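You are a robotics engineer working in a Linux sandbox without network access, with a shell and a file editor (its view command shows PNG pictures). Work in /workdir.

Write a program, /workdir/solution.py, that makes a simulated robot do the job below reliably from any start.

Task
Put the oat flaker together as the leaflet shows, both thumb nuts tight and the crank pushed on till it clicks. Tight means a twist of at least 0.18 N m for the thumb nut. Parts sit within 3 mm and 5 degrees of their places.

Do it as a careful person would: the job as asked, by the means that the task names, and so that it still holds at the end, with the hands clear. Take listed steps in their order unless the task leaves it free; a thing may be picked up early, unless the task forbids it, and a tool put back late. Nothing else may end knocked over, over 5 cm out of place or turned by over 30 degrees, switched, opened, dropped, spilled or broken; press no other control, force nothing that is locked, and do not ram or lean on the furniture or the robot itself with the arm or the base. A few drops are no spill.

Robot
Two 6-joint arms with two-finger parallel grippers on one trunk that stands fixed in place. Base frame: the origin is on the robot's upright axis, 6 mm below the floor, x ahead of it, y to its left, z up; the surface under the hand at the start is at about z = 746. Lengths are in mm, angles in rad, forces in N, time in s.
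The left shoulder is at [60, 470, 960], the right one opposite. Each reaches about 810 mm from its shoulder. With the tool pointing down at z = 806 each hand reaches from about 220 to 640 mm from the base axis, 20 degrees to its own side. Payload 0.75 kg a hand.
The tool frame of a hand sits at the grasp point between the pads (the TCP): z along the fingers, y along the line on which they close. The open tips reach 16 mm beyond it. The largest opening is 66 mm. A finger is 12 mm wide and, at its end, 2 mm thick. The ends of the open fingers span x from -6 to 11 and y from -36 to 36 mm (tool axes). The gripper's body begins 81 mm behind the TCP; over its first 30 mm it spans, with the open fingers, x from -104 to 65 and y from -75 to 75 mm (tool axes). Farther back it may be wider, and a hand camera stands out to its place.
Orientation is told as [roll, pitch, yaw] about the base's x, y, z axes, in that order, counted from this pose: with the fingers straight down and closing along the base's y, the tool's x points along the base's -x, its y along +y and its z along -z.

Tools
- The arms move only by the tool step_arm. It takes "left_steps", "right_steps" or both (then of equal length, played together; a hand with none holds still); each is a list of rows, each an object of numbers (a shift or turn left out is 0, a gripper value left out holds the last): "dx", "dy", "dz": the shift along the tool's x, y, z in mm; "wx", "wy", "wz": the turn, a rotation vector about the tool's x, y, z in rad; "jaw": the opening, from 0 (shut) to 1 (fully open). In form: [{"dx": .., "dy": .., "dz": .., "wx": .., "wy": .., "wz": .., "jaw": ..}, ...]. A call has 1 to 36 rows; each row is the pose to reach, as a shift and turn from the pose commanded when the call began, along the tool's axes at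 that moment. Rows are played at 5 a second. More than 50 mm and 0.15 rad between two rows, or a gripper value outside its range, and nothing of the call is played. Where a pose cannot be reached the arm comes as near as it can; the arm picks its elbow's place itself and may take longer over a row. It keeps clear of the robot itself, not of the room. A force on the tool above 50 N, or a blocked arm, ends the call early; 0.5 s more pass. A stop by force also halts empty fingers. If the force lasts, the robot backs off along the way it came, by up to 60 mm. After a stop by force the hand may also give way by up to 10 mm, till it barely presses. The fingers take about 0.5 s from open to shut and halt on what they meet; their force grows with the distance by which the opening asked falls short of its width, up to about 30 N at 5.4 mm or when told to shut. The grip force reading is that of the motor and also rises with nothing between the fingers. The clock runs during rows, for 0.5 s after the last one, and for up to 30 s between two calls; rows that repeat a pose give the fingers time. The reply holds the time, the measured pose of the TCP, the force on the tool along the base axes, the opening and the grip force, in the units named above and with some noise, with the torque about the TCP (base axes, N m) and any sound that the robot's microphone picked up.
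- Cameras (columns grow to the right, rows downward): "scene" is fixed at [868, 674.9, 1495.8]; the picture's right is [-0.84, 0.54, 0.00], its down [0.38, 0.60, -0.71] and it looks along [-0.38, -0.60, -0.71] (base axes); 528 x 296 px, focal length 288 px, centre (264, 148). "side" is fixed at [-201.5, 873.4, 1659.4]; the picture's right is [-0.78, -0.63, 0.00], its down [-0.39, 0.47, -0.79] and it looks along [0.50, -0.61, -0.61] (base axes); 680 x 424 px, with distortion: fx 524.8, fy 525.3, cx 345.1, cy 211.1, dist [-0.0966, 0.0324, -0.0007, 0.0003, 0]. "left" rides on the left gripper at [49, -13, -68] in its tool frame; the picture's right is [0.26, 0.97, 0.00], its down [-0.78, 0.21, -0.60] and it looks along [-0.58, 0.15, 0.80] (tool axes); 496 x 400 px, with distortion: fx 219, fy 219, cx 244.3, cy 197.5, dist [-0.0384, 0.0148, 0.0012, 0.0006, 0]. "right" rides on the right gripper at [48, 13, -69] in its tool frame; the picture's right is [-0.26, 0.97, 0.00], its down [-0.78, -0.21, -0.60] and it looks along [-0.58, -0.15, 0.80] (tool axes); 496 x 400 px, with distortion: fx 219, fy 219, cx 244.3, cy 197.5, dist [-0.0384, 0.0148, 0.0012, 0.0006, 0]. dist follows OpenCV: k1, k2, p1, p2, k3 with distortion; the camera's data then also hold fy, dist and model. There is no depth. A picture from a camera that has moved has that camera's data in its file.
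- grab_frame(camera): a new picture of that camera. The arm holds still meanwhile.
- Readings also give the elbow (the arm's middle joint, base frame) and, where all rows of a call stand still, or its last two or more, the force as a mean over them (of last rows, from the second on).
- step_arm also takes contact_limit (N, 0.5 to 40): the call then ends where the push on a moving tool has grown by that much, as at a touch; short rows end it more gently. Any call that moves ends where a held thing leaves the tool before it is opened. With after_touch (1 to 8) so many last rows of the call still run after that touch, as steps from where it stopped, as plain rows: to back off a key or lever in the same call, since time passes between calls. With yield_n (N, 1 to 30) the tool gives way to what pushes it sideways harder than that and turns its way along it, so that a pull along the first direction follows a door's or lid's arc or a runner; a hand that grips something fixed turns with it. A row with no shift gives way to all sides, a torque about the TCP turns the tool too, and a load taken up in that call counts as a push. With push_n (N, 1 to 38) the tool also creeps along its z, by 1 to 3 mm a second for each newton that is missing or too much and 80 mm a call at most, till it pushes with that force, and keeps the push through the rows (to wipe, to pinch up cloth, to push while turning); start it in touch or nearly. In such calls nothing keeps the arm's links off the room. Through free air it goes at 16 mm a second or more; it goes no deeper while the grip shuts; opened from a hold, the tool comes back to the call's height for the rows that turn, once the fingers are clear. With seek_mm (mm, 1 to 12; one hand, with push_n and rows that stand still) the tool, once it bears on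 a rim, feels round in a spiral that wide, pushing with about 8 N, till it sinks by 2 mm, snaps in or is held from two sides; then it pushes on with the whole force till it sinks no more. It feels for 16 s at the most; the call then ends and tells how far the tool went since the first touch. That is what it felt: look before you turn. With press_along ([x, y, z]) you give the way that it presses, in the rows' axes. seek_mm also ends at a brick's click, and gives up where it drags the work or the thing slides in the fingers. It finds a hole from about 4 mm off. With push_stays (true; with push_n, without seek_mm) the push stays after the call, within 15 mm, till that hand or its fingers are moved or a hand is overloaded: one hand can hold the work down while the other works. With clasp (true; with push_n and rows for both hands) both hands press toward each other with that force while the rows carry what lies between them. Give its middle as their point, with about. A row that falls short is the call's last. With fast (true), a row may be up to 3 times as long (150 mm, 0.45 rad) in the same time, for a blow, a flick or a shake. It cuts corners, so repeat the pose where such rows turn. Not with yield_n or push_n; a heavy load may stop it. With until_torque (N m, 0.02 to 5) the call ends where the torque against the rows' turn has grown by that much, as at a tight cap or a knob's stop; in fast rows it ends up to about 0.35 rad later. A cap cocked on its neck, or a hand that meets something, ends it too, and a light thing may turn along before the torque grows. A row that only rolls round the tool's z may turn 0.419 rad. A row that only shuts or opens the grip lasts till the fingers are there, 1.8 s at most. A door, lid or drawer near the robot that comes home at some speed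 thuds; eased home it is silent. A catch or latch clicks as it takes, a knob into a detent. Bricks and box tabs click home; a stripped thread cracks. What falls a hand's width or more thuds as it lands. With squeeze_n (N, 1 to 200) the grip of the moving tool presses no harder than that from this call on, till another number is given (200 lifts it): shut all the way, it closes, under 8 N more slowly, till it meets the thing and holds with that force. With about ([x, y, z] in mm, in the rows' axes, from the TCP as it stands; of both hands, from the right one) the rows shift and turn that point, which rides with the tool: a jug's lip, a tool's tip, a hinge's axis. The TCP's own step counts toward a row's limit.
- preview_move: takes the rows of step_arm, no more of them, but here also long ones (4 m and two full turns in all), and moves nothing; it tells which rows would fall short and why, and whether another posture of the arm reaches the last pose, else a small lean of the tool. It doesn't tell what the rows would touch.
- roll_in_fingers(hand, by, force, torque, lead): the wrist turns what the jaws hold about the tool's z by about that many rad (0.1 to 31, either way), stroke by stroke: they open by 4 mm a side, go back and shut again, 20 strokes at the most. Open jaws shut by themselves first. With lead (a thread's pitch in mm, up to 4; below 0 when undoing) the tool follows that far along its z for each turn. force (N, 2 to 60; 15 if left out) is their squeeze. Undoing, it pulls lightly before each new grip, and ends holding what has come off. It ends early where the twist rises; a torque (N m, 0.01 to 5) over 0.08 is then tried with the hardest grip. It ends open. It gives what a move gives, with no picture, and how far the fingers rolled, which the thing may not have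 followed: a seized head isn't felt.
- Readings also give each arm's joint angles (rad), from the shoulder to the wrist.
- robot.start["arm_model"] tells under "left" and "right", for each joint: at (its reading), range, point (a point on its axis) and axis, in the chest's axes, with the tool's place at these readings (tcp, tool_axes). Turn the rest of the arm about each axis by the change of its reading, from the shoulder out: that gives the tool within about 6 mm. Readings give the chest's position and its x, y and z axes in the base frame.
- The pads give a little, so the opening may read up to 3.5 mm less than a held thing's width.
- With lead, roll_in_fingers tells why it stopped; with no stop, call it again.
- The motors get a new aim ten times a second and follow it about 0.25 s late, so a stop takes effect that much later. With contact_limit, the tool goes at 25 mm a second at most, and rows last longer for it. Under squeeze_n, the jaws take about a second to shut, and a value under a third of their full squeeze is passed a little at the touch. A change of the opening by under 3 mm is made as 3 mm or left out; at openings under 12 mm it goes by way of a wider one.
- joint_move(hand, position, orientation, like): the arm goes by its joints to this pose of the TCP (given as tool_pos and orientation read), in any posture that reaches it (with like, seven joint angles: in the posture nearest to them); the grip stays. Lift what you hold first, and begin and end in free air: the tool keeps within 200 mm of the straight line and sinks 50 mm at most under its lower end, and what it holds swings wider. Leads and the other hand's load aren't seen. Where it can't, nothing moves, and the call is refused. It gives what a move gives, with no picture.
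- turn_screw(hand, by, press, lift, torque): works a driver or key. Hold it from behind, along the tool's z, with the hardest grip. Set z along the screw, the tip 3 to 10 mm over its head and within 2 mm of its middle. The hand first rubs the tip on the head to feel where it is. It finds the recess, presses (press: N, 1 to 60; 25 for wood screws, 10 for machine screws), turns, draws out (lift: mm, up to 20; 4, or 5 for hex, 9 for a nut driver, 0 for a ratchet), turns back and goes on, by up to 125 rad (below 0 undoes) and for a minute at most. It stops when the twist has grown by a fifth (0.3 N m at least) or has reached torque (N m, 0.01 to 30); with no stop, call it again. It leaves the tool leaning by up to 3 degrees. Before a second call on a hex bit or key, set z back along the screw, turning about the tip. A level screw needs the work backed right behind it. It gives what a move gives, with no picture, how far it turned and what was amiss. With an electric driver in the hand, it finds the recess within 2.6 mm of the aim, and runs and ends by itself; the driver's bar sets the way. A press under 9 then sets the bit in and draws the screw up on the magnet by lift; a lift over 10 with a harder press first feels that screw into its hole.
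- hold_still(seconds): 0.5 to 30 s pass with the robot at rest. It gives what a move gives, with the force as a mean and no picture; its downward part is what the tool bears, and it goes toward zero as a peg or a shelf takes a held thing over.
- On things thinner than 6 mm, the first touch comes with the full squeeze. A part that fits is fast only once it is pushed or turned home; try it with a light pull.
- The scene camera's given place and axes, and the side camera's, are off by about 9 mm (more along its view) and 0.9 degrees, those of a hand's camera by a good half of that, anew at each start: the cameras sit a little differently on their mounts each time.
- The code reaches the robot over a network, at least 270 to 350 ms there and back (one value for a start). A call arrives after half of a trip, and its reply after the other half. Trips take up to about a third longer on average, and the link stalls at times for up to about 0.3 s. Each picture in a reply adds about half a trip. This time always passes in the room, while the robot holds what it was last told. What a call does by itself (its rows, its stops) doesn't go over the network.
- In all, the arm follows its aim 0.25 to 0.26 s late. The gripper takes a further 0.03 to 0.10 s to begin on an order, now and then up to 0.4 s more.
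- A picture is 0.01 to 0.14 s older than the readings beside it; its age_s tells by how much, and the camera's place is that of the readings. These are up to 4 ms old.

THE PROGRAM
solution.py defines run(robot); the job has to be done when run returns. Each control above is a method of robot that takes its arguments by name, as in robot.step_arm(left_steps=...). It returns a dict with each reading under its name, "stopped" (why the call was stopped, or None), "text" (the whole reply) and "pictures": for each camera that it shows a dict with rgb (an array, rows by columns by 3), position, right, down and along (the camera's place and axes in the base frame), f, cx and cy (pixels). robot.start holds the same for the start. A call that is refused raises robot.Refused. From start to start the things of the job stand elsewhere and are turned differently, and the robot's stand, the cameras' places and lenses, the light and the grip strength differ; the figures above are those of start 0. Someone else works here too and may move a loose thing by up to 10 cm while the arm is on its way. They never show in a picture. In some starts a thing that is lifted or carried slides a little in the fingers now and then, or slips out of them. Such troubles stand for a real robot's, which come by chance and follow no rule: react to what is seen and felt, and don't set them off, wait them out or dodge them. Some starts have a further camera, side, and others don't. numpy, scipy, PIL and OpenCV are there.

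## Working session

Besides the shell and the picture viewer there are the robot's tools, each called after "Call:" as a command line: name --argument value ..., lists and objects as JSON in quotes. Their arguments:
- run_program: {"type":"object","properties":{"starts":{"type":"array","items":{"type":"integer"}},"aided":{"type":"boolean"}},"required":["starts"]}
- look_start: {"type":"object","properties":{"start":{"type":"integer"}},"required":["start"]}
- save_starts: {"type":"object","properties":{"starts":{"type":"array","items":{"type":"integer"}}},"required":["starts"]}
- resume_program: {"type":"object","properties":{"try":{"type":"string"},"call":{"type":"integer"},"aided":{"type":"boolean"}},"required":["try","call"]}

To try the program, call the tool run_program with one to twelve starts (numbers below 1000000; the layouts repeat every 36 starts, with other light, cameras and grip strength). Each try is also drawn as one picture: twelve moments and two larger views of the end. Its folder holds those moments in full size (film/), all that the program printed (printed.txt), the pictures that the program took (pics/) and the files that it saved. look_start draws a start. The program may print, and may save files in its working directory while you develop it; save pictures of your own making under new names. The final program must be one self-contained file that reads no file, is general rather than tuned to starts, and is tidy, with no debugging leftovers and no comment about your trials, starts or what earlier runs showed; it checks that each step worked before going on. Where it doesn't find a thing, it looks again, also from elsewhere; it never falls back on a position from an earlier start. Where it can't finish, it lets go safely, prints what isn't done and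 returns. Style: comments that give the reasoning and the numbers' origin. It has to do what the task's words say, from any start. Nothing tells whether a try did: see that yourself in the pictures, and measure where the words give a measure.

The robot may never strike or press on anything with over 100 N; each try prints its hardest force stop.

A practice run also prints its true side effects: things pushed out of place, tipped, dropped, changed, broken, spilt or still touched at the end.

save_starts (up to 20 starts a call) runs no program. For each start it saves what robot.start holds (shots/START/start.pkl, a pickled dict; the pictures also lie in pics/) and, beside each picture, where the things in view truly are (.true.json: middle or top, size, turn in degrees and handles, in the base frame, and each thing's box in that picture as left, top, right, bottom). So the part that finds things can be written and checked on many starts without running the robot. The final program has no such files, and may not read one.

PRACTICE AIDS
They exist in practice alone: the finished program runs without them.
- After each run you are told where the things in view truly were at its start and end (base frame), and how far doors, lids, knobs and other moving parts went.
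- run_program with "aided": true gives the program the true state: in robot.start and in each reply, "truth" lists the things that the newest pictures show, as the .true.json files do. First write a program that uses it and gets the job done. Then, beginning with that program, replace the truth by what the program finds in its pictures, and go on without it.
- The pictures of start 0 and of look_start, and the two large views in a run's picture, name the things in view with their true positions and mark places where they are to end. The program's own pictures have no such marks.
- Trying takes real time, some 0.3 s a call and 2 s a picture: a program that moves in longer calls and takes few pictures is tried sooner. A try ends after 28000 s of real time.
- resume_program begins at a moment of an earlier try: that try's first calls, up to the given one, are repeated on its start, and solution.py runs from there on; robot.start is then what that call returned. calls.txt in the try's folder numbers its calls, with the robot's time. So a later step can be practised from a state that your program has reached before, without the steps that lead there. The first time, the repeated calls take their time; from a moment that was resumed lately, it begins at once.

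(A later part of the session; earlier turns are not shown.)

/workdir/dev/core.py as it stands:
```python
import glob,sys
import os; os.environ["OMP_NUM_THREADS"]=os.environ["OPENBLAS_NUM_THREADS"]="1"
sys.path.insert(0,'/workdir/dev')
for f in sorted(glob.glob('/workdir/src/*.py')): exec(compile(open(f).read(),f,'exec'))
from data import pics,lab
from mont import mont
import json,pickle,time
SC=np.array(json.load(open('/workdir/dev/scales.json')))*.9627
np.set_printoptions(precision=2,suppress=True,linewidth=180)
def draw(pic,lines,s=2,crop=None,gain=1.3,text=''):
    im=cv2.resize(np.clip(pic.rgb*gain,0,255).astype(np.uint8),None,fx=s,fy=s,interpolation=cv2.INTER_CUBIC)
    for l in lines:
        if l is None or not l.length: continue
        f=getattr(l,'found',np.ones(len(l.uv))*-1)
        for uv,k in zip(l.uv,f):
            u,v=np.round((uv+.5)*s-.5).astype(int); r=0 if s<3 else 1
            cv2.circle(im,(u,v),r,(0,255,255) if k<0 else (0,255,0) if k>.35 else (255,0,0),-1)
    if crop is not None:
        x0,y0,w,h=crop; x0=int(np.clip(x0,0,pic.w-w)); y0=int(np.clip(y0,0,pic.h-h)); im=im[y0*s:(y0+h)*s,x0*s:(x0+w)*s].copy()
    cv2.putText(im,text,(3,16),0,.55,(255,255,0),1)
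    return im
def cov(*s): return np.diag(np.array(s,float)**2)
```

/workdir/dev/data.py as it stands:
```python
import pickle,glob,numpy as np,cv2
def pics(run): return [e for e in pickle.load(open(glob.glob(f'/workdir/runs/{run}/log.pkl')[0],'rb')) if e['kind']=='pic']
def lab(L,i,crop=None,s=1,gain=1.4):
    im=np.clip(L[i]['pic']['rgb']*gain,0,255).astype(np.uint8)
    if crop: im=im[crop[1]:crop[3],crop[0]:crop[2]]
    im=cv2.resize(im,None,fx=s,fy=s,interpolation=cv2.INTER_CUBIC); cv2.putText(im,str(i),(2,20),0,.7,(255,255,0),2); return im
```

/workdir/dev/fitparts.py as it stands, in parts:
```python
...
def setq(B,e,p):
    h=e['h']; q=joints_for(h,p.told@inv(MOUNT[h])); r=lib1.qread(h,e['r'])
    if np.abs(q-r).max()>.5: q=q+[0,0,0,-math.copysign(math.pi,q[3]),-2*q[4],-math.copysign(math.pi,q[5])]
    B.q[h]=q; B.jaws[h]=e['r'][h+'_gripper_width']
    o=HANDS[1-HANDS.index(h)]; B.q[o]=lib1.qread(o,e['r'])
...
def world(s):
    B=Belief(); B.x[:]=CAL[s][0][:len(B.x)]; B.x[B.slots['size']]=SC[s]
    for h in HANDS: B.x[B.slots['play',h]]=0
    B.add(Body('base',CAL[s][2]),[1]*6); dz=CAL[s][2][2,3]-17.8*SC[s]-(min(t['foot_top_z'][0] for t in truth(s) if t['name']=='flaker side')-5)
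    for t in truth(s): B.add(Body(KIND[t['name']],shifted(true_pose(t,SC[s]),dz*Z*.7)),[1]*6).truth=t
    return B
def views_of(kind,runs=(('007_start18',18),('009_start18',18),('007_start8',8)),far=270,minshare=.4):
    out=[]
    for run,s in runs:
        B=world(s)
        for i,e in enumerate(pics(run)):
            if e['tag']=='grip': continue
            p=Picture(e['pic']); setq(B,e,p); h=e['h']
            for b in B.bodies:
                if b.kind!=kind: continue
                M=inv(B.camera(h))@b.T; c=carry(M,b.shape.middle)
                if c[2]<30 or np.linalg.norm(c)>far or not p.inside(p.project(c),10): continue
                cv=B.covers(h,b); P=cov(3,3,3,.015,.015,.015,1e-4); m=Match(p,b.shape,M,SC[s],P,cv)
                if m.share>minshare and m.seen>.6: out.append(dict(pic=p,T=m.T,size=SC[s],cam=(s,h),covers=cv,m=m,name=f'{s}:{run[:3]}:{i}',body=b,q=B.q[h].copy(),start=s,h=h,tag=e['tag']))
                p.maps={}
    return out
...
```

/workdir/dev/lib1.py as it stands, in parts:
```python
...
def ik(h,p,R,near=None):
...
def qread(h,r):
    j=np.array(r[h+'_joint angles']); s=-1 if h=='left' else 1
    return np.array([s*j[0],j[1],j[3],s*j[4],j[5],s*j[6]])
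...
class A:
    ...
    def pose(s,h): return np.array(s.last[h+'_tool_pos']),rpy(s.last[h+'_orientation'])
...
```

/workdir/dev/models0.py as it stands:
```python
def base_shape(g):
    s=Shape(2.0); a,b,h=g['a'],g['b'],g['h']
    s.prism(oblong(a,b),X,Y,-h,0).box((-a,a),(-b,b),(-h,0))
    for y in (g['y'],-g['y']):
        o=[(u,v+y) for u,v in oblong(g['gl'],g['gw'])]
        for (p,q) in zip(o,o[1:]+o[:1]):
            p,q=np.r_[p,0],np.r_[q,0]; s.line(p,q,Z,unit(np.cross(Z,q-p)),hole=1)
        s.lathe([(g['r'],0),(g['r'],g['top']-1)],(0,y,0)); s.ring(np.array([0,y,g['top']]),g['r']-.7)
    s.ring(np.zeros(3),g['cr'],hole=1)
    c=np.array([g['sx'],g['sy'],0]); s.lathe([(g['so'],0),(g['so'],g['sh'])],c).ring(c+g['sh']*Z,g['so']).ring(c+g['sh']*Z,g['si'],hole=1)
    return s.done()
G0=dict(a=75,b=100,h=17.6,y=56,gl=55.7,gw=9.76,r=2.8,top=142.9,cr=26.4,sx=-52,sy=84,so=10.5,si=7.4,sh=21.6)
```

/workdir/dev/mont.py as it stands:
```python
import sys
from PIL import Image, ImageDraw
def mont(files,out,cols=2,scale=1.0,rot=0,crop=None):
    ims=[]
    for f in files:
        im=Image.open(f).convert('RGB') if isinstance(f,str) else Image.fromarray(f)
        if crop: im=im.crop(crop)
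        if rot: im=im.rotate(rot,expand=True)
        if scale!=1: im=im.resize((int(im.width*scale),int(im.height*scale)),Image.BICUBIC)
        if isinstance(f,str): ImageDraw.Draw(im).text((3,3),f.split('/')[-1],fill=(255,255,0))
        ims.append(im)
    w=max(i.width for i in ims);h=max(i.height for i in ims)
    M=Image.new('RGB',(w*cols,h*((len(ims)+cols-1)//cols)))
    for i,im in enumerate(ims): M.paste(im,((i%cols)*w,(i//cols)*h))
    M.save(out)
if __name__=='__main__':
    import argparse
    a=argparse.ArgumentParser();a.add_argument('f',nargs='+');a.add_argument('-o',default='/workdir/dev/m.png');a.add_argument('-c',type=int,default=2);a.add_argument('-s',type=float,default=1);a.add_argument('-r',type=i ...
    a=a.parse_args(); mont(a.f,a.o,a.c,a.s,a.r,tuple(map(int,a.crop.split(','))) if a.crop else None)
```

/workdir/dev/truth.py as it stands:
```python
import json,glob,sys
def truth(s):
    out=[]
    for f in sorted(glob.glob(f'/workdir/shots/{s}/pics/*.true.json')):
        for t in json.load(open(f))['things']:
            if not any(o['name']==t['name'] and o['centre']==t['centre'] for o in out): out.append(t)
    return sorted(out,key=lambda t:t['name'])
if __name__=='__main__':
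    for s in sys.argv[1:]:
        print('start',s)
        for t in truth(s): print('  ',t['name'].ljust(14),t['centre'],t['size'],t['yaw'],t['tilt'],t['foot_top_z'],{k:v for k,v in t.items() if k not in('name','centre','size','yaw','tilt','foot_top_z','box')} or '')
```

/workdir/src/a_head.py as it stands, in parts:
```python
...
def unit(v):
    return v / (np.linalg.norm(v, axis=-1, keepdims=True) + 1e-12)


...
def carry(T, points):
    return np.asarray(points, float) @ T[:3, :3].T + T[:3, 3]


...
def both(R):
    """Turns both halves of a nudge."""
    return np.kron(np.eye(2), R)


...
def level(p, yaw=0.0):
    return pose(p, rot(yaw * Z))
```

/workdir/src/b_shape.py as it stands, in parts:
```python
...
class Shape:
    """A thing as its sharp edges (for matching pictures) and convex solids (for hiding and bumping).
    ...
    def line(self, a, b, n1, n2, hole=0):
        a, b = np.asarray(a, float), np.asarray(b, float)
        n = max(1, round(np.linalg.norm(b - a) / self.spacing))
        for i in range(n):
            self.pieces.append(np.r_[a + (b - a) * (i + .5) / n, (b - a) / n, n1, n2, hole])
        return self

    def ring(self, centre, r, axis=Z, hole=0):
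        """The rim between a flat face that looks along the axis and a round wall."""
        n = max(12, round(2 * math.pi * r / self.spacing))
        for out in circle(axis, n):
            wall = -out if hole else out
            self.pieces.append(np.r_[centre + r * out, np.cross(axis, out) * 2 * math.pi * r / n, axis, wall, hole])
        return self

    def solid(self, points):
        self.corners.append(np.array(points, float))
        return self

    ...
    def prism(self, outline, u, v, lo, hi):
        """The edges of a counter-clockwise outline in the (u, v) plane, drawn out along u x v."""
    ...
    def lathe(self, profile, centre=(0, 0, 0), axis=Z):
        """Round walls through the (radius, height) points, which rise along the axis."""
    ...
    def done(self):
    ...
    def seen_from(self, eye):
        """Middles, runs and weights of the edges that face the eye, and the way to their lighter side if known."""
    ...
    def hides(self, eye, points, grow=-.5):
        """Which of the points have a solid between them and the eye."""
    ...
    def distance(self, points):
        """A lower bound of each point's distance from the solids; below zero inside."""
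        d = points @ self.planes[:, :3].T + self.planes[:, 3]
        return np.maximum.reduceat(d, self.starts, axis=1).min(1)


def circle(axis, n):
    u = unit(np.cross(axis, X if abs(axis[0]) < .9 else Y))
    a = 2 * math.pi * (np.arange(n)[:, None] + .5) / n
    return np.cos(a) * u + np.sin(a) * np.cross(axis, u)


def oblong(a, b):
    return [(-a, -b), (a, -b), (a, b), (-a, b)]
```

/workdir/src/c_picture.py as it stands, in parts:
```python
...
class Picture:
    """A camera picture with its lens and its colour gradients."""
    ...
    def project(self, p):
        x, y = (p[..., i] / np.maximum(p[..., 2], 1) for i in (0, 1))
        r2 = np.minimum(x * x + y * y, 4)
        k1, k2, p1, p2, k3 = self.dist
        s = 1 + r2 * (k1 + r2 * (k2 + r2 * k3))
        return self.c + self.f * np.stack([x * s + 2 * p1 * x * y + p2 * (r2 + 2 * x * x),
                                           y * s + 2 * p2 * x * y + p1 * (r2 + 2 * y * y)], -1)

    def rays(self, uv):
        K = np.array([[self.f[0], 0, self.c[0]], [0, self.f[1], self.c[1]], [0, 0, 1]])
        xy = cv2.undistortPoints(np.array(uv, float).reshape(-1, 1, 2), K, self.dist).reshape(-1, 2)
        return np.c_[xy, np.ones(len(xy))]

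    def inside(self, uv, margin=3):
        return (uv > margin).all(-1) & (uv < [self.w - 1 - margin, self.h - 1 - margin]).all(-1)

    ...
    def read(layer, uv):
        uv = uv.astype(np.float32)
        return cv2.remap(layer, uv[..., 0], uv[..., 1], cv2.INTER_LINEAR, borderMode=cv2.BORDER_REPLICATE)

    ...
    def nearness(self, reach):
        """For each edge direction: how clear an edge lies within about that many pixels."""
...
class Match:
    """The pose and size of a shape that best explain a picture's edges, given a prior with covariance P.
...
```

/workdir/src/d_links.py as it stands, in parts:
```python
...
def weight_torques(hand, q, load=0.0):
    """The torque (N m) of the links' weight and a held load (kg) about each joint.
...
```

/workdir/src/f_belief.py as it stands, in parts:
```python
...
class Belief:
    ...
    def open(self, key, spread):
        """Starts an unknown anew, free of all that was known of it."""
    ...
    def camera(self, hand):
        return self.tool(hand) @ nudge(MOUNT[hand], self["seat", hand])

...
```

View /workdir/dev/m.png

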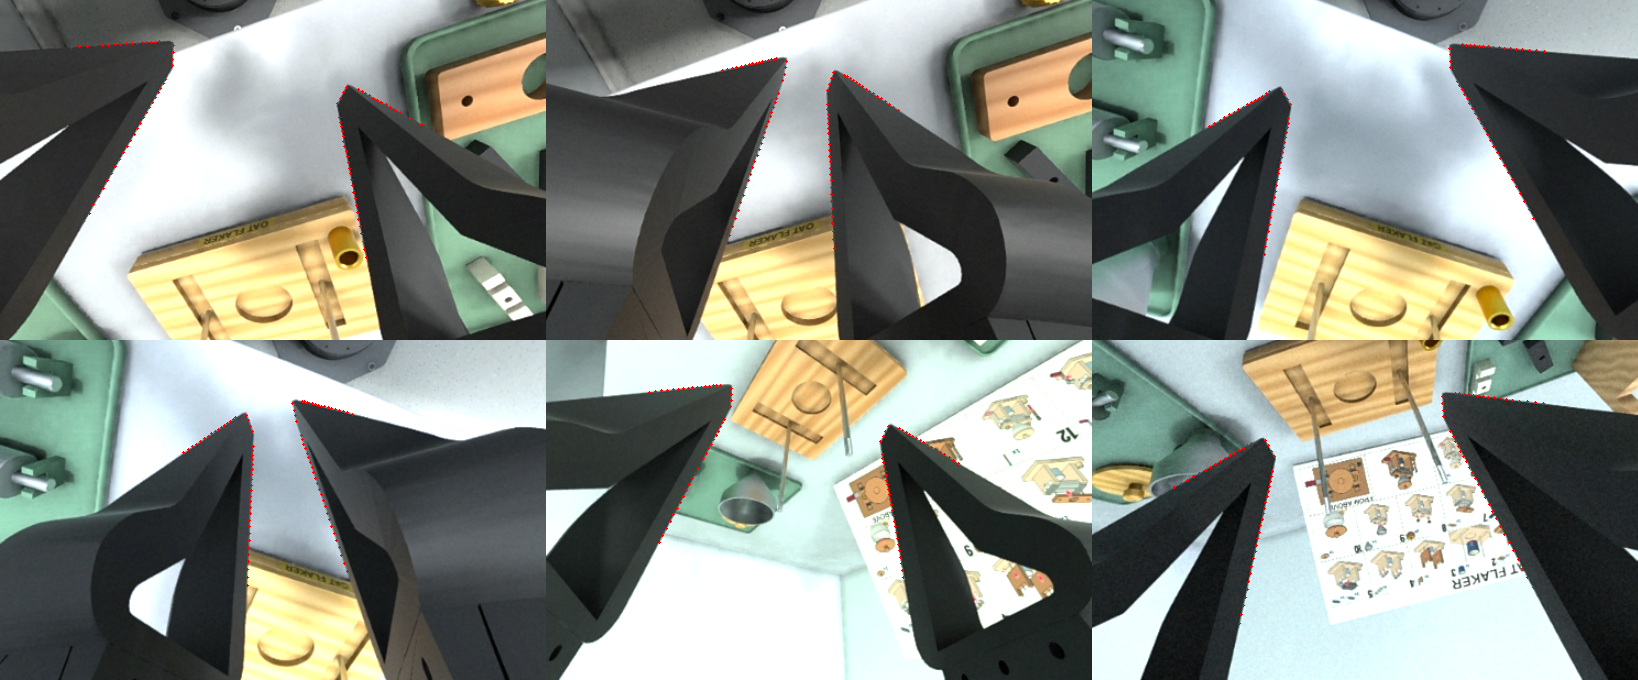

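```bash
cd /workdir; cat > dev/t7.py <<'E'
from core import *
import lib1
for run in ('007_start18','007_start8','006_start0','006_start1'):
    L=pickle.load(open(f'runs/{run}/log.pkl','rb')); last={}; D=[]
    for e in L:
        if e['kind']=='pic': continue
        h=e['h']
        if e['r']['stopped'] or 'out of reach' in e['r']['text']: break
        q=lib1.qread(h,e['r']); c=lib1.ik(h,*e['cmd'],q)
        if h in last and e['kind']=='step': D.append(np.r_[q-c,c-last[h],weight_torques(h,q),h=='left'])
        last[h]=c
    D=np.array(D)
    for hh in (1,0):
        print(run,'left' if hh else 'right',end=': ')
        for j in range(6):
            m=(np.abs(D[:,6+j])>.03)&(D[:,18]==hh); s=np.sign(D[m,6+j]); t=D[m,12+j]
            if m.sum()<6: continue
            A=np.c_[t,-s,-s*np.abs(t)]; x=np.linalg.solve(A.T@A+np.eye(3)*.05,A.T@D[m,j]*1e3); print(j,np.round(x,1),'%.1f'%(D[m,j]*1e3-A@x).std(),end=' | ')
        print()
E
OMP_NUM_THREADS=1 python dev/t7.py; cat dev/ex3.py; python - <<'E'
import sys; sys.path.insert(0,'dev')
import pickle,numpy as np,lib1
np.set_printoptions(precision=1,suppress=True,linewidth=200)
L=pickle.load(open('runs/006_start0/log.pkl','rb')); q0=c0=None
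for e in L[2:42]:
    h=e['h']; q=lib1.qread(h,e['r']); c=lib1.ik(h,*e['cmd'],q)
    if q0 is None: q0,c0=q,c
    print(e['tag'],(c-c0)*1e3,(q-c0)*1e3)
E
```

```text
007_start18 left: 0 [0.  4.3 0. ] 2.5 | 1 [2.7 5.5 1.1] 4.5 | 2 [3.8 1.4 2.5] 5.1 | 3 [ 0.6  2.4 14. ] 5.2 | 4 [ 1.4  3.9 -1.5] 4.3 | 5 [0.  8.5 0. ] 4.4 | 
007_start18 right: 0 [0.  5.4 0. ] 2.2 | 1 [2.8 4.2 1.5] 4.3 | 2 [3.3 0.9 2.9] 5.7 | 3 [8.5 3.7 4.9] 5.3 | 4 [5.2 2.  5. ] 5.3 | 5 [0.  8.3 0. ] 4.3 | 
007_start8 left: 0 [0.  3.5 0. ] 2.5 | 1 [3.1 7.  0.9] 4.9 | 2 [ 2.5 22.5 -3.7] 5.6 | 3 [27.7  2.1 -2.7] 3.8 | 4 [4.9 1.1 6.8] 4.3 | 5 [0.  8.7 0. ] 3.8 | 
007_start8 right: 0 [0.  4.4 0. ] 1.9 | 1 [3.  3.1 1.5] 6.8 | 2 [ 3.3 10.5  0.3] 9.2 | 3 [12.9  3.2  1.8] 3.6 | 4 [5.  0.5 6.5] 6.3 | 5 [0.  8.2 0. ] 4.3 | 
006_start0 left: 0 [0.  3.9 0. ] 2.3 | 1 [2.3 3.6 1.6] 1.2 | 2 [ 4.5 16.4 -1.8] 4.6 | 3 [  1.    6.  -10.1] 5.3 | 4 [ -0.7   5.9 -11.3] 2.3 | 5 [0.  7.7 0. ] 5.7 | 
006_start0 right: 0 [0.  4.5 0. ] 2.1 | 1 [ 3.1 -0.5  1.9] 2.2 | 2 [2.1 1.2 1.5] 3.2 | 3 [10.   4.2  7.8] 4.9 | 4 [17.4  1.7  4.4] 3.3 | 5 [0.  6.1 0. ] 4.4 | 
006_start1 left: 0 [0.  3.9 0. ] 3.0 | 1 [2.6 1.2 1.7] 2.7 | 2 [ 4.1 18.7 -2.8] 3.7 | 3 [-7.9  7.1 -9. ] 4.0 | 4 [ 0.8  4.2 -5.8] 2.5 | 5 [0.  8.4 0. ] 5.1 | 
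006_start1 right: 0 [0.  3.7 0. ] 1.7 | 1 [ 3.2 -1.6  2.1] 2.8 | 2 [2.8 0.4 2. ] 2.8 | 3 [0.8 1.5 7.1] 4.8 | 4 [ 5.2 -0.6  7.9] 3.3 | 5 [0.  7.3 0. ] 6.1 | 
def run(robot):
    a=A(robot); rng=np.random.default_rng(0)
    for h,sg in (('left',1),('right',-1)):
        p=np.array([480,sg*170.,960]); R=rpy([0,-.6,-sg*.3])
        a.tag='jm'; r=a.jm(h,p,R); print(r['text'])
        for t in (.5,1,3,10): a.tag='hold'; r=a.hold(h,t)
        q0=ik(h,p,R)
        if h=='left':
          for j in range(6):
            a.tag=f'j{j}'
            for d in [.06,.055,.05,.045,.04,.03,.02,.01,0,-.002,-.004,-.006,-.01,-.02,-.015,-.01,0,.01,.02,0]:
                q=q0.copy(); q[j]+=d; a.goq(h,q)
        a.tag='rand'
        for i in range(25):
            q=q0+rng.uniform(-1,1,6)*[.25,.2,.2,.5,.4,.6]; 
            if fk(h,q)[0][2]<960: continue
            a.goq(h,q); a.hold(h,2)
        a.tag='back'; a.goq(h,q0); a.jm(h,p,R)
        a.goq(h,ik(h,[330,sg*330,1000],rpy([0,0,0])))
    a.save()
hold [0. 0. 0. 0. 0. 0.] [ -3.2   6.8  -1.9 -12.8  10.7   4.7]
hold [0. 0. 0. 0. 0. 0.] [ -3.2   6.8  -1.9 -12.8  10.7   4.7]
hold [0. 0. 0. 0. 0. 0.] [ -3.2   6.8  -1.9 -12.8  10.7   4.7]
j0 [60.  0.  0.  0.  0.  0.] [58.8  7.8  5.1  3.2  0.7 -2.3]
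j0 [55.  0.  0.  0.  0.  0.] [57.8  7.8  7.1  3.2  0.7 -2.3]
j0 [50.  0. -0. -0.  0.  0.] [55.8  9.8  7.1  1.2  5.7 -2.3]
j0 [45. -0.  0.  0.  0. -0.] [46.8  9.8  7.1  3.2  7.7 -2.3]
j0 [40.  0.  0.  0.  0.  0.] [43.8  9.8  9.1  8.2 -1.3 -7.3]
j0 [30.  0. -0.  0.  0.  0.] [34.8  9.8  9.1 -3.8  0.7 -0.3]
j0 [20.  0.  0. -0.  0.  0.] [24.8  9.8  9.1 -2.8  0.7 -2.3]
j0 [10.  0.  0.  0.  0. -0.] [13.8  9.8  9.1 -2.8  0.7 -2.3]
j0 [ 0. -0.  0.  0. -0. -0.] [ 4.8  9.8  9.1 -0.8  0.7 -2.3]
j0 [-2. -0.  0.  0.  0. -0.] [ 3.8  9.8  9.1 -0.8  2.7 -2.3]
j0 [-4.  0. -0. -0.  0.  0.] [-2.2  9.8  9.1 -0.8  2.7 -2.3]
j0 [-6.  0.  0. -0.  0.  0.] [-3.2  9.8  9.1  3.2  2.7 -5.3]
j0 [-10.   0.   0.   0.   0.   0.] [-7.2  9.8  9.1  3.2  3.7 -5.3]
j0 [-20.   0.  -0.  -0.   0.   0.] [-16.2   9.8   9.1   3.2   3.7  -3.3]
j0 [-15.  -0.   0.   0.   0.  -0.] [-16.2   9.8   9.1  -0.8   3.7   1.7]
j0 [-10.   0.   0.   0.   0.   0.] [-14.2   9.8   9.1   1.2   7.7   4.7]
j0 [ 0. -0.  0.  0. -0. -0.] [-3.2  9.8  9.1 -5.8  3.7  6.7]
j0 [10.  0.  0.  0.  0. -0.] [ 4.8  9.8  9.1 -0.8  0.7  4.7]
j0 [20.  0.  0. -0.  0.  0.] [13.8  9.8  9.1  1.2  7.7  4.7]
j0 [ 0. -0.  0.  0. -0. -0.] [ 3.8  9.8  9.1 -0.8  2.7 -0.3]
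j1 [ 0. 60.  0.  0.  0. -0.] [ 3.8 58.8 17.1  4.2 -4.3 -2.3]
j1 [ 0. 55.  0.  0. -0. -0.] [ 1.8 61.8 17.1  4.2  5.7 -3.3]
j1 [ 0. 50.  0. -0.  0. -0.] [ 1.8 61.8 17.1 -3.8  5.7  3.7]
j1 [ 0. 45.  0. -0.  0.  0.] [ 1.8 61.8 16.1 -0.8  5.7 -0.3]
j1 [ 0. 40.  0.  0. -0. -0.] [ 1.8 61.8 14.1 -2.8  5.7  1.7]
j1 [ 0. 30.  0.  0. -0. -0.] [ 1.8 60.8 14.1 -2.8  3.7  1.7]
j1 [ 0. 20.  0.  0. -0. -0.] [ 1.8 49.8 16.1 -5.8  7.7  3.7]
j1 [ 0. 10.  0.  0.  0. -0.] [ 1.8 39.8 16.1  1.2  0.7  3.7]
j1 [ 0. -0.  0.  0. -0. -0.] [ 1.8 27.8 16.1 -3.8  3.7  3.7]
j1 [ 0. -2.  0.  0. -0. -0.] [ 1.8 27.8 16.1 -5.8  3.7  3.7]
j1 [ 0. -4.  0. -0.  0.  0.] [ 1.8 25.8 12.1 -2.8  3.7  3.7]
j1 [ 0. -6. -0. -0.  0.  0.] [ 1.8 23.8 12.1 -5.8  3.7  3.7]
j1 [ -0. -10.  -0.  -0.   0.  -0.] [ 1.8 21.8 12.1 -7.8  9.7  3.7]
j1 [  0. -20.   0.  -0.  -0.  -0.] [ 1.8  9.8 12.1 -0.8  3.7  3.7]
j1 [  0. -15.   0.   0.   0.  -0.] [ 1.8  7.8 12.1 -5.8 -1.3  1.7]
j1 [ -0. -10.  -0.  -0.   0.  -0.] [ 1.8  7.8 12.1 -5.8 -3.3  1.7]
j1 [ 0. -0.  0.  0. -0. -0.] [ 1.8  7.8 12.1 -0.8 -1.3 -0.3]
```

```bash
cd /workdir
cat > dev/t8.py <<'E'
from fitparts import *
ims=[]
for s,runs,z in ((18,('007_start18','009_start18'),748+7+8),(8,('007_start8',),743+5+8)):
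    B=world(s); xs=np.arange(780,130,-1/1.3); ys=np.arange(560,-640,-1/1.3); Xg,Yg=np.meshgrid(xs,ys,indexing='ij'); P=np.stack([Xg,Yg,Xg*0+z],-1)
    best=np.full(Xg.shape,-1.); out=np.zeros(Xg.shape+(3,),np.uint8)
    for run in runs:
        for e in pics(run):
            if e['tag']=='grip' or e['r'][e['h']+'_gripper_width']<60: continue
            p=Picture(e['pic']); setq(B,e,p); C=B.camera(e['h']); q=carry(inv(C),P); uv=p.project(q)
            d=unit(P-C[:3,3]); sc=-d[...,2]*(q[...,2]>30)*p.inside(uv)*((uv[...,1]<110)|((uv[...,0]>175)&(uv[...,0]<310)))
            m=(sc>best)&(sc>.3); best[m]=sc[m]; out[m]=np.clip(Picture.read(p.rgb,uv)*1.4,0,255)[m]
    for x in range(150,780,50): r=int((780-x)*1.3); cv2.line(out,(0,r),(out.shape[1],r),(255,255,0) if x%100==0 else (120,120,0),1); cv2.putText(out,str(x),(2,r-2),0,.45,(255,0,0))
    for y in range(-600,560,50): c=int((560-y)*1.3); cv2.line(out,(c,0),(c,out.shape[0]),(255,255,0) if y%100==0 else (120,120,0),1); cv2.putText(out,str(y),(c+2,12),0,.45,(255,0,0))
    ims.append(out)
mont(ims,'dev/m.png',1)
E
OMP_NUM_THREADS=1 python dev/t8.py; python dev/truth.py 8 | grep -E "side|roller|brush|hopper"
```

```text
   flaker brush   [422.0, 298.0, 805.0] [17.0, 17.0, 110.0] -73.0 0 [750.0, 860.0] 
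   flaker side    [508.0, 402.0, 805.0] [17.0, 104.0, 109.0] -73.0 0 [750.0, 859.0] 
   flaker side    [525.0, 348.0, 805.0] [17.0, 104.0, 109.0] -73.0 0 [750.0, 859.0] 
   hopper         [582.0, -171.0, 791.0] [92.0, 90.0, 81.0] 62.0 0 [750.0, 832.0] 
   hopper lid     [648.0, -311.0, 768.0] [94.0, 94.0, 36.0] -154.0 0 [750.0, 786.0] 
   long roller    [496.0, -268.0, 771.0] [32.0, 32.0, 151.0] -169.0 90 [752.0, 790.0] 
   short roller   [424.0, -270.0, 771.0] [32.0, 32.0, 129.0] -169.0 90 [752.0, 790.0] 
```

View /workdir/dev/m.png

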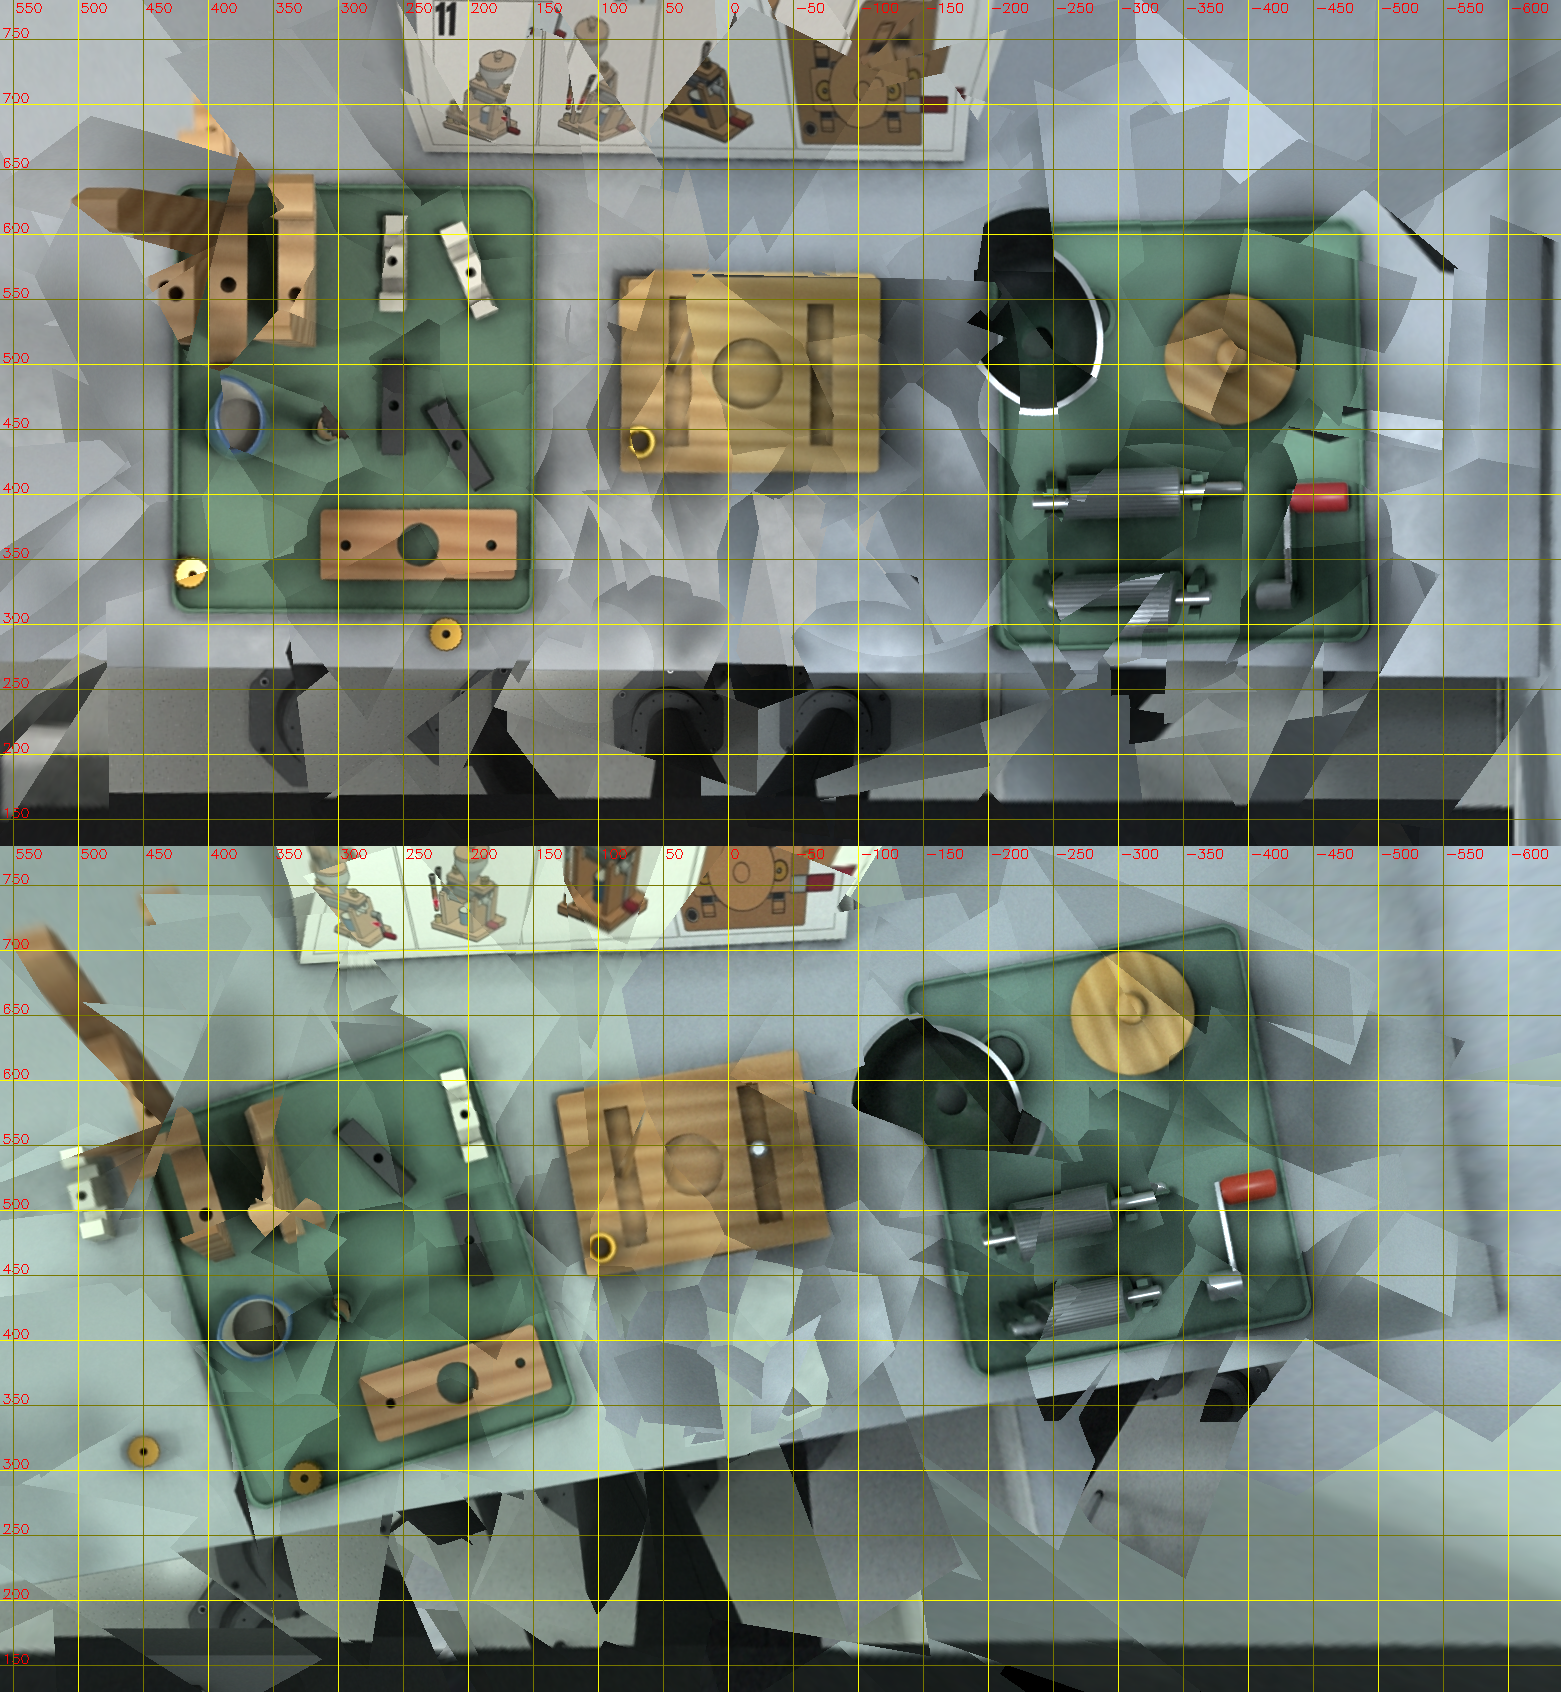

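```bash
cd /workdir
cat dev/G.json; cat > src/e_parts.py <<'E'
# ---------------------------------------------------------------- the kit and the hand

# The kit's sizes were measured in close pictures and are given for its largest make; all parts
# share one factor, which is estimated.  Each part's frame is as in the finished flaker: x away
# from the robot, z up, the origin under its middle.
ROD_Y, ROD_TOP = 56.0, 142.9
SADDLE, BLOCK_HIGH, CLAMP_HIGH, PLATE_HIGH = 85.5, 19.6, 16.0, 14.0
SEAT_X, SEAT_FLOOR, SHAFT = 17.5, 9.0, 4.9
SOCKET = np.array([-52., 84, 0])
BASE_HIGH, TRAY_FLOOR = 17.8, 5.0


def mirrored(half):
    return half + [(-u, v) for u, v in half[::-1]]


def base_shape():
    s = Shape(2).prism(oblong(75, 100), X, Y, -BASE_HIGH, 0).box((-75, 75), (-100, 100), (-BASE_HIGH, 0))
    for y in (ROD_Y, -ROD_Y):
        groove = [np.array([u, v + y, 0]) for u, v in oblong(55.7, 9.77)]
        for a, b in zip(groove, groove[1:] + groove[:1]):
            s.line(a, b, Z, unit(np.cross(Z, b - a)), hole=1)
        s.lathe([(2.8, 0), (2.8, ROD_TOP - 1)], y * Y).ring(y * Y + ROD_TOP * Z, 2.1)
    s.lathe([(10.3, 0), (10.3, 21.7)], SOCKET).ring(SOCKET + 21.7 * Z, 10.3).ring(SOCKET + 21.7 * Z, 7.4, hole=1)
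    return s.ring(0 * Z, 26.4, hole=1)


def side_shape():
    post = [(55.2, 110), (51.6, 115.4), (40.6, 115.4), (37, 110), (37, SADDLE)]
    s = Shape(2).prism(mirrored([(55.2, 0)] + post), X, Z, -9, 9).box((-55.2, 55.2), (-9, 9), (0, SADDLE))
    for sign in (1, -1):
        s.solid([(sign * u, y, v) for u, v in [(55.2, SADDLE)] + post for y in (-9, 9)])
    return s.ring(SADDLE * Z, 3.6, hole=1)


def block_shape():
    h, a, b = BLOCK_HIGH, SEAT_X + 5.4, SEAT_X - 5.4
    half = [(36.6, 0), (36.6, h), (a + 1.3, h), (a, h - 2), (a, SEAT_FLOOR), (b, SEAT_FLOOR), (b, h - 2), (b - 1.3, h)]
    s = Shape(1.2).prism(mirrored(half), X, Z, -9, 9).box((-36.6, 36.6), (-9, 9), (0, SEAT_FLOOR))
    for xs in ((-36.6, -a), (-b, b), (a, 36.6)):
        s.box(xs, (-9, 9), (0, h))
    return s.ring(h * Z, 3.55, hole=1).ring(0 * Z, 3.55, -Z, hole=1)


def slab_shape(a, b, h, holes):
    s = Shape(1.3).prism(oblong(a, b), X, Y, 0, h).box((-a, a), (-b, b), (0, h))
    for y, r, kind in holes:
        s.ring(y * Y + h * Z, r, hole=kind).ring(y * Y, r, -Z, hole=kind)
    return s


def roller_shape(right_end):
    s = Shape().lathe([(17, -43.5), (17, 43.5)], axis=Y).ring(43.5 * Y, 17, Y).ring(-43.5 * Y, 17, -Y)
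    s.lathe([(SHAFT, 43.5), (SHAFT, 67.4)], axis=Y).ring(67.4 * Y, SHAFT, Y)
    return s.lathe([(SHAFT, -right_end), (SHAFT, -43.5)], axis=Y).ring(-right_end * Y, SHAFT, -Y)


def crank_shape():
    """The origin is at the mouth of the hub."""
    s = Shape(1.2).lathe([(10.8, -24), (10.8, 0)], axis=Y).ring(0 * Y, 10.8, Y).ring(-24 * Y, 10.8, -Y)
    s.prism([(-6.8, -79.6), (6.8, -79.6), (6.8, -10), (-6.8, -10)], X, Z, 19.4, 23.8)
    s.box((-6.8, 6.8), (-23.8, -19.4), (-79.6, 0)).ring(0 * Y, 5.3, Y, hole=1)
    return s.lathe([(10.8, -65), (10.8, -25)], -72 * Z, Y).ring(-72 * Z - 65.6 * Y, 9.8, -Y)


def hopper_shape():
    s = Shape(2).lathe([(16, 0), (16, 16), (47.3, 63), (47.3, 86)]).ring(0 * Z, 16, -Z)
    return s.ring(86 * Z, 47.3).ring(86 * Z, 44.6, hole=1)


def lid_shape():
    s = Shape().lathe([(50, 8), (50, 15)]).ring(8 * Z, 50, -Z).ring(15 * Z, 50).lathe([(43, 0), (43, 8)])
    return s.lathe([(8, 15), (8, 26)]).lathe([(12, 26), (12, 37)]).ring(26 * Z, 12, -Z).ring(38 * Z, 11)


def tray_shape(holders):
    s = Shape(4).prism([(165, -130), (165, 130), (155, 140), (-155, 140), (-165, 130), (-165, -130),
                        (-155, -140), (155, -140)], X, Y, 1, 10).box((-165, 165), (-140, 140), (0, TRAY_FLOOR))
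    for sign in (1, -1):
        s.box((159 * sign, 165 * sign), (-140, 140), (0, 11)).box((-165, 165), (134 * sign, 140 * sign), (0, 11))
    for x, y, r, h in holders:
        s.solid(np.array([x, y, 0]) + np.r_[r * circle(Z, 8), r * circle(Z, 8) + h * Z])
    return s


SHAPES = {kind: shape.done() for kind, shape in {
    "base": base_shape(), "side": side_shape(), "block": block_shape(), "crank": crank_shape(),
    "clamp": slab_shape(36.5, 9, CLAMP_HIGH, [(0, 3.57, 1)]), "hopper": hopper_shape(), "lid": lid_shape(),
    "plate": slab_shape(26.9, 74.9, PLATE_HIGH, [(0, 16.85, 2), (ROD_Y, 3.8, 1), (-ROD_Y, 3.8, 1)]),
    "long roller": roller_shape(91.4), "short roller": roller_shape(67.4),
    "nut": Shape(1).lathe([(7.8, 0), (7.8, 5)]).lathe([(12.5, 5), (12.5, 18)]).ring(5 * Z, 12.5, -Z)
    .ring(18 * Z, 12.5).ring(18 * Z, 3.05, hole=1),
    "cup": Shape().lathe([(24, 0), (27.9, 52)]).ring(0 * Z, 24, -Z).ring(52 * Z, 27.9).ring(52 * Z, 24.8, hole=2),
    "brush": Shape().lathe([(6.6, 0), (6.6, 22), (7.8, 45), (7, 78), (7, 90), (9.4, 115)]).ring(115 * Z, 9.4),
    "left tray": tray_shape([(-24.5, 23, 11, 27)]),
    "right tray": tray_shape([(95, 72, 21, 20)] + [(x, y, 10, 24) for x in (-115.5, -40.5) for y in (-9, 99)]),
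}.items()}

# kg, from the volumes and materials
MASS = {"side": .12, "block": .03, "clamp": .03, "plate": .07, "nut": .05, "cup": .06, "brush": .015,
        "long roller": .3, "short roller": .3, "crank": .1, "hopper": .15, "lid": .07}


def finger_pose(sign, opening):
    return pose(sign * opening / 2 * Y, np.diag([1., sign, 1]))


# A finger in the tool frame, y counted from the inside of its tip.  The fingers part by 5
# degrees from the tips back.  The three edges are those that the hand's camera always sees.
TIP_FAR, TIP_NEAR, TIP_BACK = np.array([-1.6, 0, 16.3]), np.array([8.1, 0, 16.3]), np.array([8.1, 2.1, 16.3])
INNER_END, OUTER_END = np.array([-22.1, 5.6, -40.6]), np.array([14.6, 15.8, -15.6])
FINGER = (Shape().solid([TIP_FAR, TIP_NEAR, TIP_BACK, TIP_FAR + 2.1 * Y, OUTER_END, (-13, 15.8, -15.6), INNER_END,
                         (19, 5.2, -36), (19, 25, -36), (-22, 27, -40.6)])
          .solid([(x, y, z) for y in (6, 28) for x, z in [(-22, -40), (19, -35), (27, -41), (31, -49), (29, -56),
                                                          (21, -80), (-21, -80), (-25, -54)]]).done())
# the rail, the motor and wrist, the housing on the far side and the camera
PALM = (Shape().box((-22, 22), (-76, 76), (-107, -79)).box((-35, 35), (-34, 34), (-230, -107))
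        .box((-120, -35), (-23, 23), (-146, -98)).box((20, 65), (-24, 24), (-95, -71)).done())


def open_fingers():
    s = Shape(1).box((0, 1), (0, 1), (-200, -199))
    for sign in (1, -1):
        for a, b in ((TIP_FAR, INNER_END), (TIP_BACK, OUTER_END), (TIP_FAR, TIP_NEAR)):
            s.line(*carry(finger_pose(sign, 66), [a, b]), -Z, Z)
    return s.done()


E
cat > src/g_search.py <<'E'
# ---------------------------------------------------------------- finding things anywhere

# A part's colour, the least share of its outline's inside that shows it, and the turn after
# which the part looks the same (0: round).
LOOKS = {"base": ("warm", .6, 2 * math.pi), "side": ("warm", .6, math.pi), "plate": ("warm", .6, math.pi),
         "block": ("pale", .5, math.pi), "clamp": ("dark", .5, math.pi), "nut": ("warm", .4, 0),
         "cup": ("blue", .1, 0), "brush": ("warm", .2, 0), "lid": ("warm", .6, 0), "hopper": ("grey", .2, 0),
         "long roller": ("grey", .4, 2 * math.pi), "short roller": ("grey", .4, math.pi),
         "crank": ("warm", .2, 2 * math.pi), "left tray": ("green", .3, math.pi), "right tray": ("green", .3, math.pi)}


def colours(pic):
    """How well each pixel fits each colour, from 0 to 1; the table's grey sets the white balance."""
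    logs = np.log(cv2.GaussianBlur(pic.rgb, (0, 0), 1) + 8)
    red, blue, light = logs[..., 0] - logs[..., 1], logs[..., 2] - logs[..., 1], logs.mean(2)
    table = (np.abs(red) < .25) & (np.abs(blue) < .25) & (light > np.percentile(light, 55))
    if table.sum() > 500:
        red, blue = red - np.median(red[table]), blue - np.median(blue[table])
        light = light - np.median(light[table])

    def over(value, limit, width=.1):
        return np.clip((value - limit) / width + .5, 0, 1).astype(np.float32)

    found = {"warm": over(red - blue, .36, .15) * over(red, .0), "blue": over(blue - red, .4, .2) * over(blue, .08),
             "green": over(-red - blue, .24, .12) * over(-red, .1)}
    grey = np.clip(1 - sum(found.values()), 0, 1)
    return dict(found, grey=grey, pale=grey * over(light, -.8, .4), dark=grey * over(-light, .6, .4))


def filling(shape, count):
    """Points spread through a shape's solids."""
    points = np.random.default_rng(0).uniform(shape.hull.min(0), shape.hull.max(0), (60 * count, 3))
    return points[shape.distance(points) < -.5][:count]


class Survey:
    """Looks all over one picture for things of a kind that rest on the table or a tray."""

    def __init__(self, belief, hand, pic):
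        self.belief, self.hand, self.pic = belief, hand, pic
        self.colour = colours(pic)

    def unexplained(self, but):
        """1 where neither the hands nor a known thing is in the picture."""
        pic, belief = self.pic, self.belief
        grid = np.mgrid[2:pic.h:5, 2:pic.w:5]
        far = pic.rays(np.c_[grid[1].ravel(), grid[0].ravel()]) * 900
        free = np.ones(len(far), bool)
        for shape, T, size, margin in belief.covers(self.hand, but):
            if shape not in (SHAPES["left tray"], SHAPES["right tray"]):
                back = inv(T)
                free &= ~shape.hides(back[:3, 3] / size, carry(back, far) / size, margin - 1)
        return cv2.resize(free.reshape(grid[0].shape).astype(np.float32), (pic.w, pic.h))

    def lookup(self, layer, points, *first):
        uv = np.rint(self.pic.project(points)).astype(int)
        inside = self.pic.inside(uv, 1) & (points[..., 2] > 20)
        return layer[(*first, uv[..., 1] * inside, uv[..., 0] * inside)] * inside

    def guesses(self, kind, rest, spots, yaws, but=None):
        """Rough poses, best first: `rest` turned by one of the yaws and set on one of the spots."""
        shape, size, (colour, least, _) = SHAPES[kind], self.belief.size, LOOKS[kind]
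        back = inv(self.belief.camera(self.hand))
        paint = self.colour[colour] * self.unexplained(but)
        fill, found = filling(shape, 24) * size, []
        # a first sieve: some of the colour has to show about the spot
        middles = carry(back, spots + carry(rest, shape.middle * size)[2] * Z)
        width = int(np.clip(shape.radius * self.pic.f[0] / np.median(np.linalg.norm(middles, axis=1)), 5, 99))
        spots = spots[self.lookup(cv2.blur(paint, (width, width)), middles) > least / 4]
        # which edges show changes little within a tile
        tiles = np.unique(spots[:, :2] // max(90, shape.radius), axis=0, return_inverse=True)[1].ravel()
        for tile, yaw in itertools.product(np.unique(tiles), yaws):
            here = spots[tiles == tile]
            T = back @ level(here.mean(0), yaw) @ rest
            eye = inv(T)[:3, 3] / size
            p, run, weight, _ = shape.seen_from(eye)
            total = np.cumsum(weight * np.linalg.norm(np.cross(run, unit(p - eye)), axis=1))
            pick = np.searchsorted(total, (np.arange(48) + .5) / 48 * total[-1])
            pick = pick[~shape.hides(eye, p[pick])]
            q = carry(T, p[pick] * size)
            tangent = self.pic.project(q + run[pick] @ T[:3, :3].T) - self.pic.project(q)
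            bins = np.round(np.arctan2(tangent[:, 0], -tangent[:, 1]) / math.pi * Picture.BINS).astype(int)
            shifts = ((here - here.mean(0)) @ back[:3, :3].T)[:, None].astype(np.float32)
            edges = self.lookup(self.pic.nearness(6 if shape.radius > 60 else 4), shifts + q.astype(np.float32),
                                bins % Picture.BINS).mean(1)
            inside = self.lookup(paint, shifts + carry(T, fill).astype(np.float32)).mean(1)
            score = edges + .4 * np.minimum(inside / min(1, 1.7 * least), 1)
            found += [(score[i], level(here[i], yaw) @ rest) for i in np.argsort(-score)[:6]]
        best = []
        for score, T in sorted(found, key=lambda f: -f[0]):
            corners = carry(T, shape.hull[::4])
            if score > .4 and all(np.abs(corners - carry(U, shape.hull[::4])).max() > 6 + shape.radius / 6
                                  for U in best):
                best.append(T)
                yield T

    def painted(self, kind, match, but=None):
        """The share of a match's inside that has the part's colour, of what nothing hides."""
        points = carry(match.T, filling(SHAPES[kind], 80) * match.size)
        points = points[self.pic.inside(self.pic.project(points))]
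        for shape, T, size, margin in self.belief.covers(self.hand, but):
            if len(points):
                points = points[~shape.hides(inv(T)[:3, 3] / size, carry(inv(T), points) / size, margin - 1)]
        return self.lookup(self.colour[LOOKS[kind][0]], points).mean() if len(points) > 4 else 0.0

    def find(self, kind, rest, spots, yaws, spread, but=None, tries=5):
        """The best matches, each as (merit, pose in the room, match)."""
        belief, found = self.belief, []
        C = belief.camera(self.hand)
        P = np.diag(np.r_[np.square(spread), belief.P[belief.slots["size"], belief.slots["size"]][0]])
        P[:6, :6] = both(C[:3, :3].T) @ P[:6, :6] @ both(C[:3, :3])
        covers = belief.covers(self.hand, but)
        for T in itertools.islice(self.guesses(kind, rest, spots, yaws, but), tries):
            match = Match(self.pic, SHAPES[kind], inv(C) @ T, belief.size, P, covers, 2)
            if match.share > .3:
                match.paint = self.painted(kind, match, but)
                found.append((match.share * min(1, match.seen / .8), C @ match.T, match))
        return sorted(found, key=lambda f: -f[0])


def spots_about(centre, half, step):
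    grid = np.mgrid[-half[0]:half[0] + 1:step, -half[1]:half[1] + 1:step].reshape(2, -1).T
    return carry(centre, np.c_[grid, np.zeros(len(grid))])


E
cat > dev/t9.py <<'E'
from core import *
import lib1
from truth import truth
KIND={'flaker side':'side','bearing block':'block','bearing clamp':'clamp','top plate':'plate','thumb nut':'nut','flake cup':'cup','flaker brush':'brush','long roller':'long roller','short roller':'short roller','crank':'crank','hopper':'hopper','hopper lid':'lid'}
ims=[]
for s in map(int,sys.argv[1:]):
    st=pickle.load(open(f'shots/{s}/start.pkl','rb'))
    for h in HANDS:
        p=Picture(st['pictures'][h]); c=colours(p)
        im=np.stack([c['warm']+c['pale']*.6,c['green']*.5+c['pale']*.6+c['warm']*.5,c['blue']+c['pale']*.6],-1)+c['dark'][...,None]*[.35,0,.35]
        ims+=[cv2.resize(np.clip(p.rgb*1.2,0,255).astype(np.uint8),None,fx=.55,fy=.55),cv2.resize(np.clip(im*255,0,255).astype(np.uint8),None,fx=.55,fy=.55)]
mont(ims,'dev/m.png',6)
E
OMP_NUM_THREADS=1 python dev/t9.py 0 1 3 5 8 9 12 14 16
```

```text
{"side": {"a": 55.31, "b": 8.99, "h": 115.77, "saddle": 85.85, "p": 37.06, "c": 3.5, "cz": 5.5, "o": 3.5, "oz": 5.5, "r": 3.61}, "block": {"a": 36.64, "b": 9.05, "h": 19.32, "x": 17.52, "w": 5.37, "floor": 8.69, "c": 1.5, "cz": 2.0, "r": 3.52}, "clamp": {"a": 36.43, "b": 8.99, "h": 15.72, "r": 3.57}, "plate": {"a": 26.78, "b": 74.55, "h": 14.11, "R": 16.77, "y": 55.74, "r": 3.77}, "nut": {"R": 12.2, "h": 18.0, "r": 2.98, "z": 5.12, "c": 7.87}, "cup": {"R0": 24.12, "R1": 28.07, "h": 52.05, "r": 24.93}, "brush": {"r0": 7.73, "z0": 22.0, "r1": 7.22, "z1": 75.0, "r2": 7.0, "z2": 87.31, "r3": 7.0, "r4": 9.63, "h": 112.47}, "long": {"R": 17.03, "l": 43.22, "r": 4.82, "e": 66.82, "long": 91.04}, "short": {"R": 17.03, "l": 43.22, "r": 4.82,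 "e": 66.82, "long": 66.82}, "crank": {"R": 10.62, "l": 23.83, "t": 4.3, "w": 6.58, "y": 19.19, "d": 71.57, "H": 10.62, "e": 65.12, "e0": 23.38, "end": 79.23}, "hopper": {"r0": 14.0, "z1": 15.0, "R": 46.27, "z2": 63.02, "h": 86.0, "ri": 43.66}, "lid": {"R": 50.27, "z0": 8.0, "z1": 14.34, "r": 11.44, "h": 38.0}}
```

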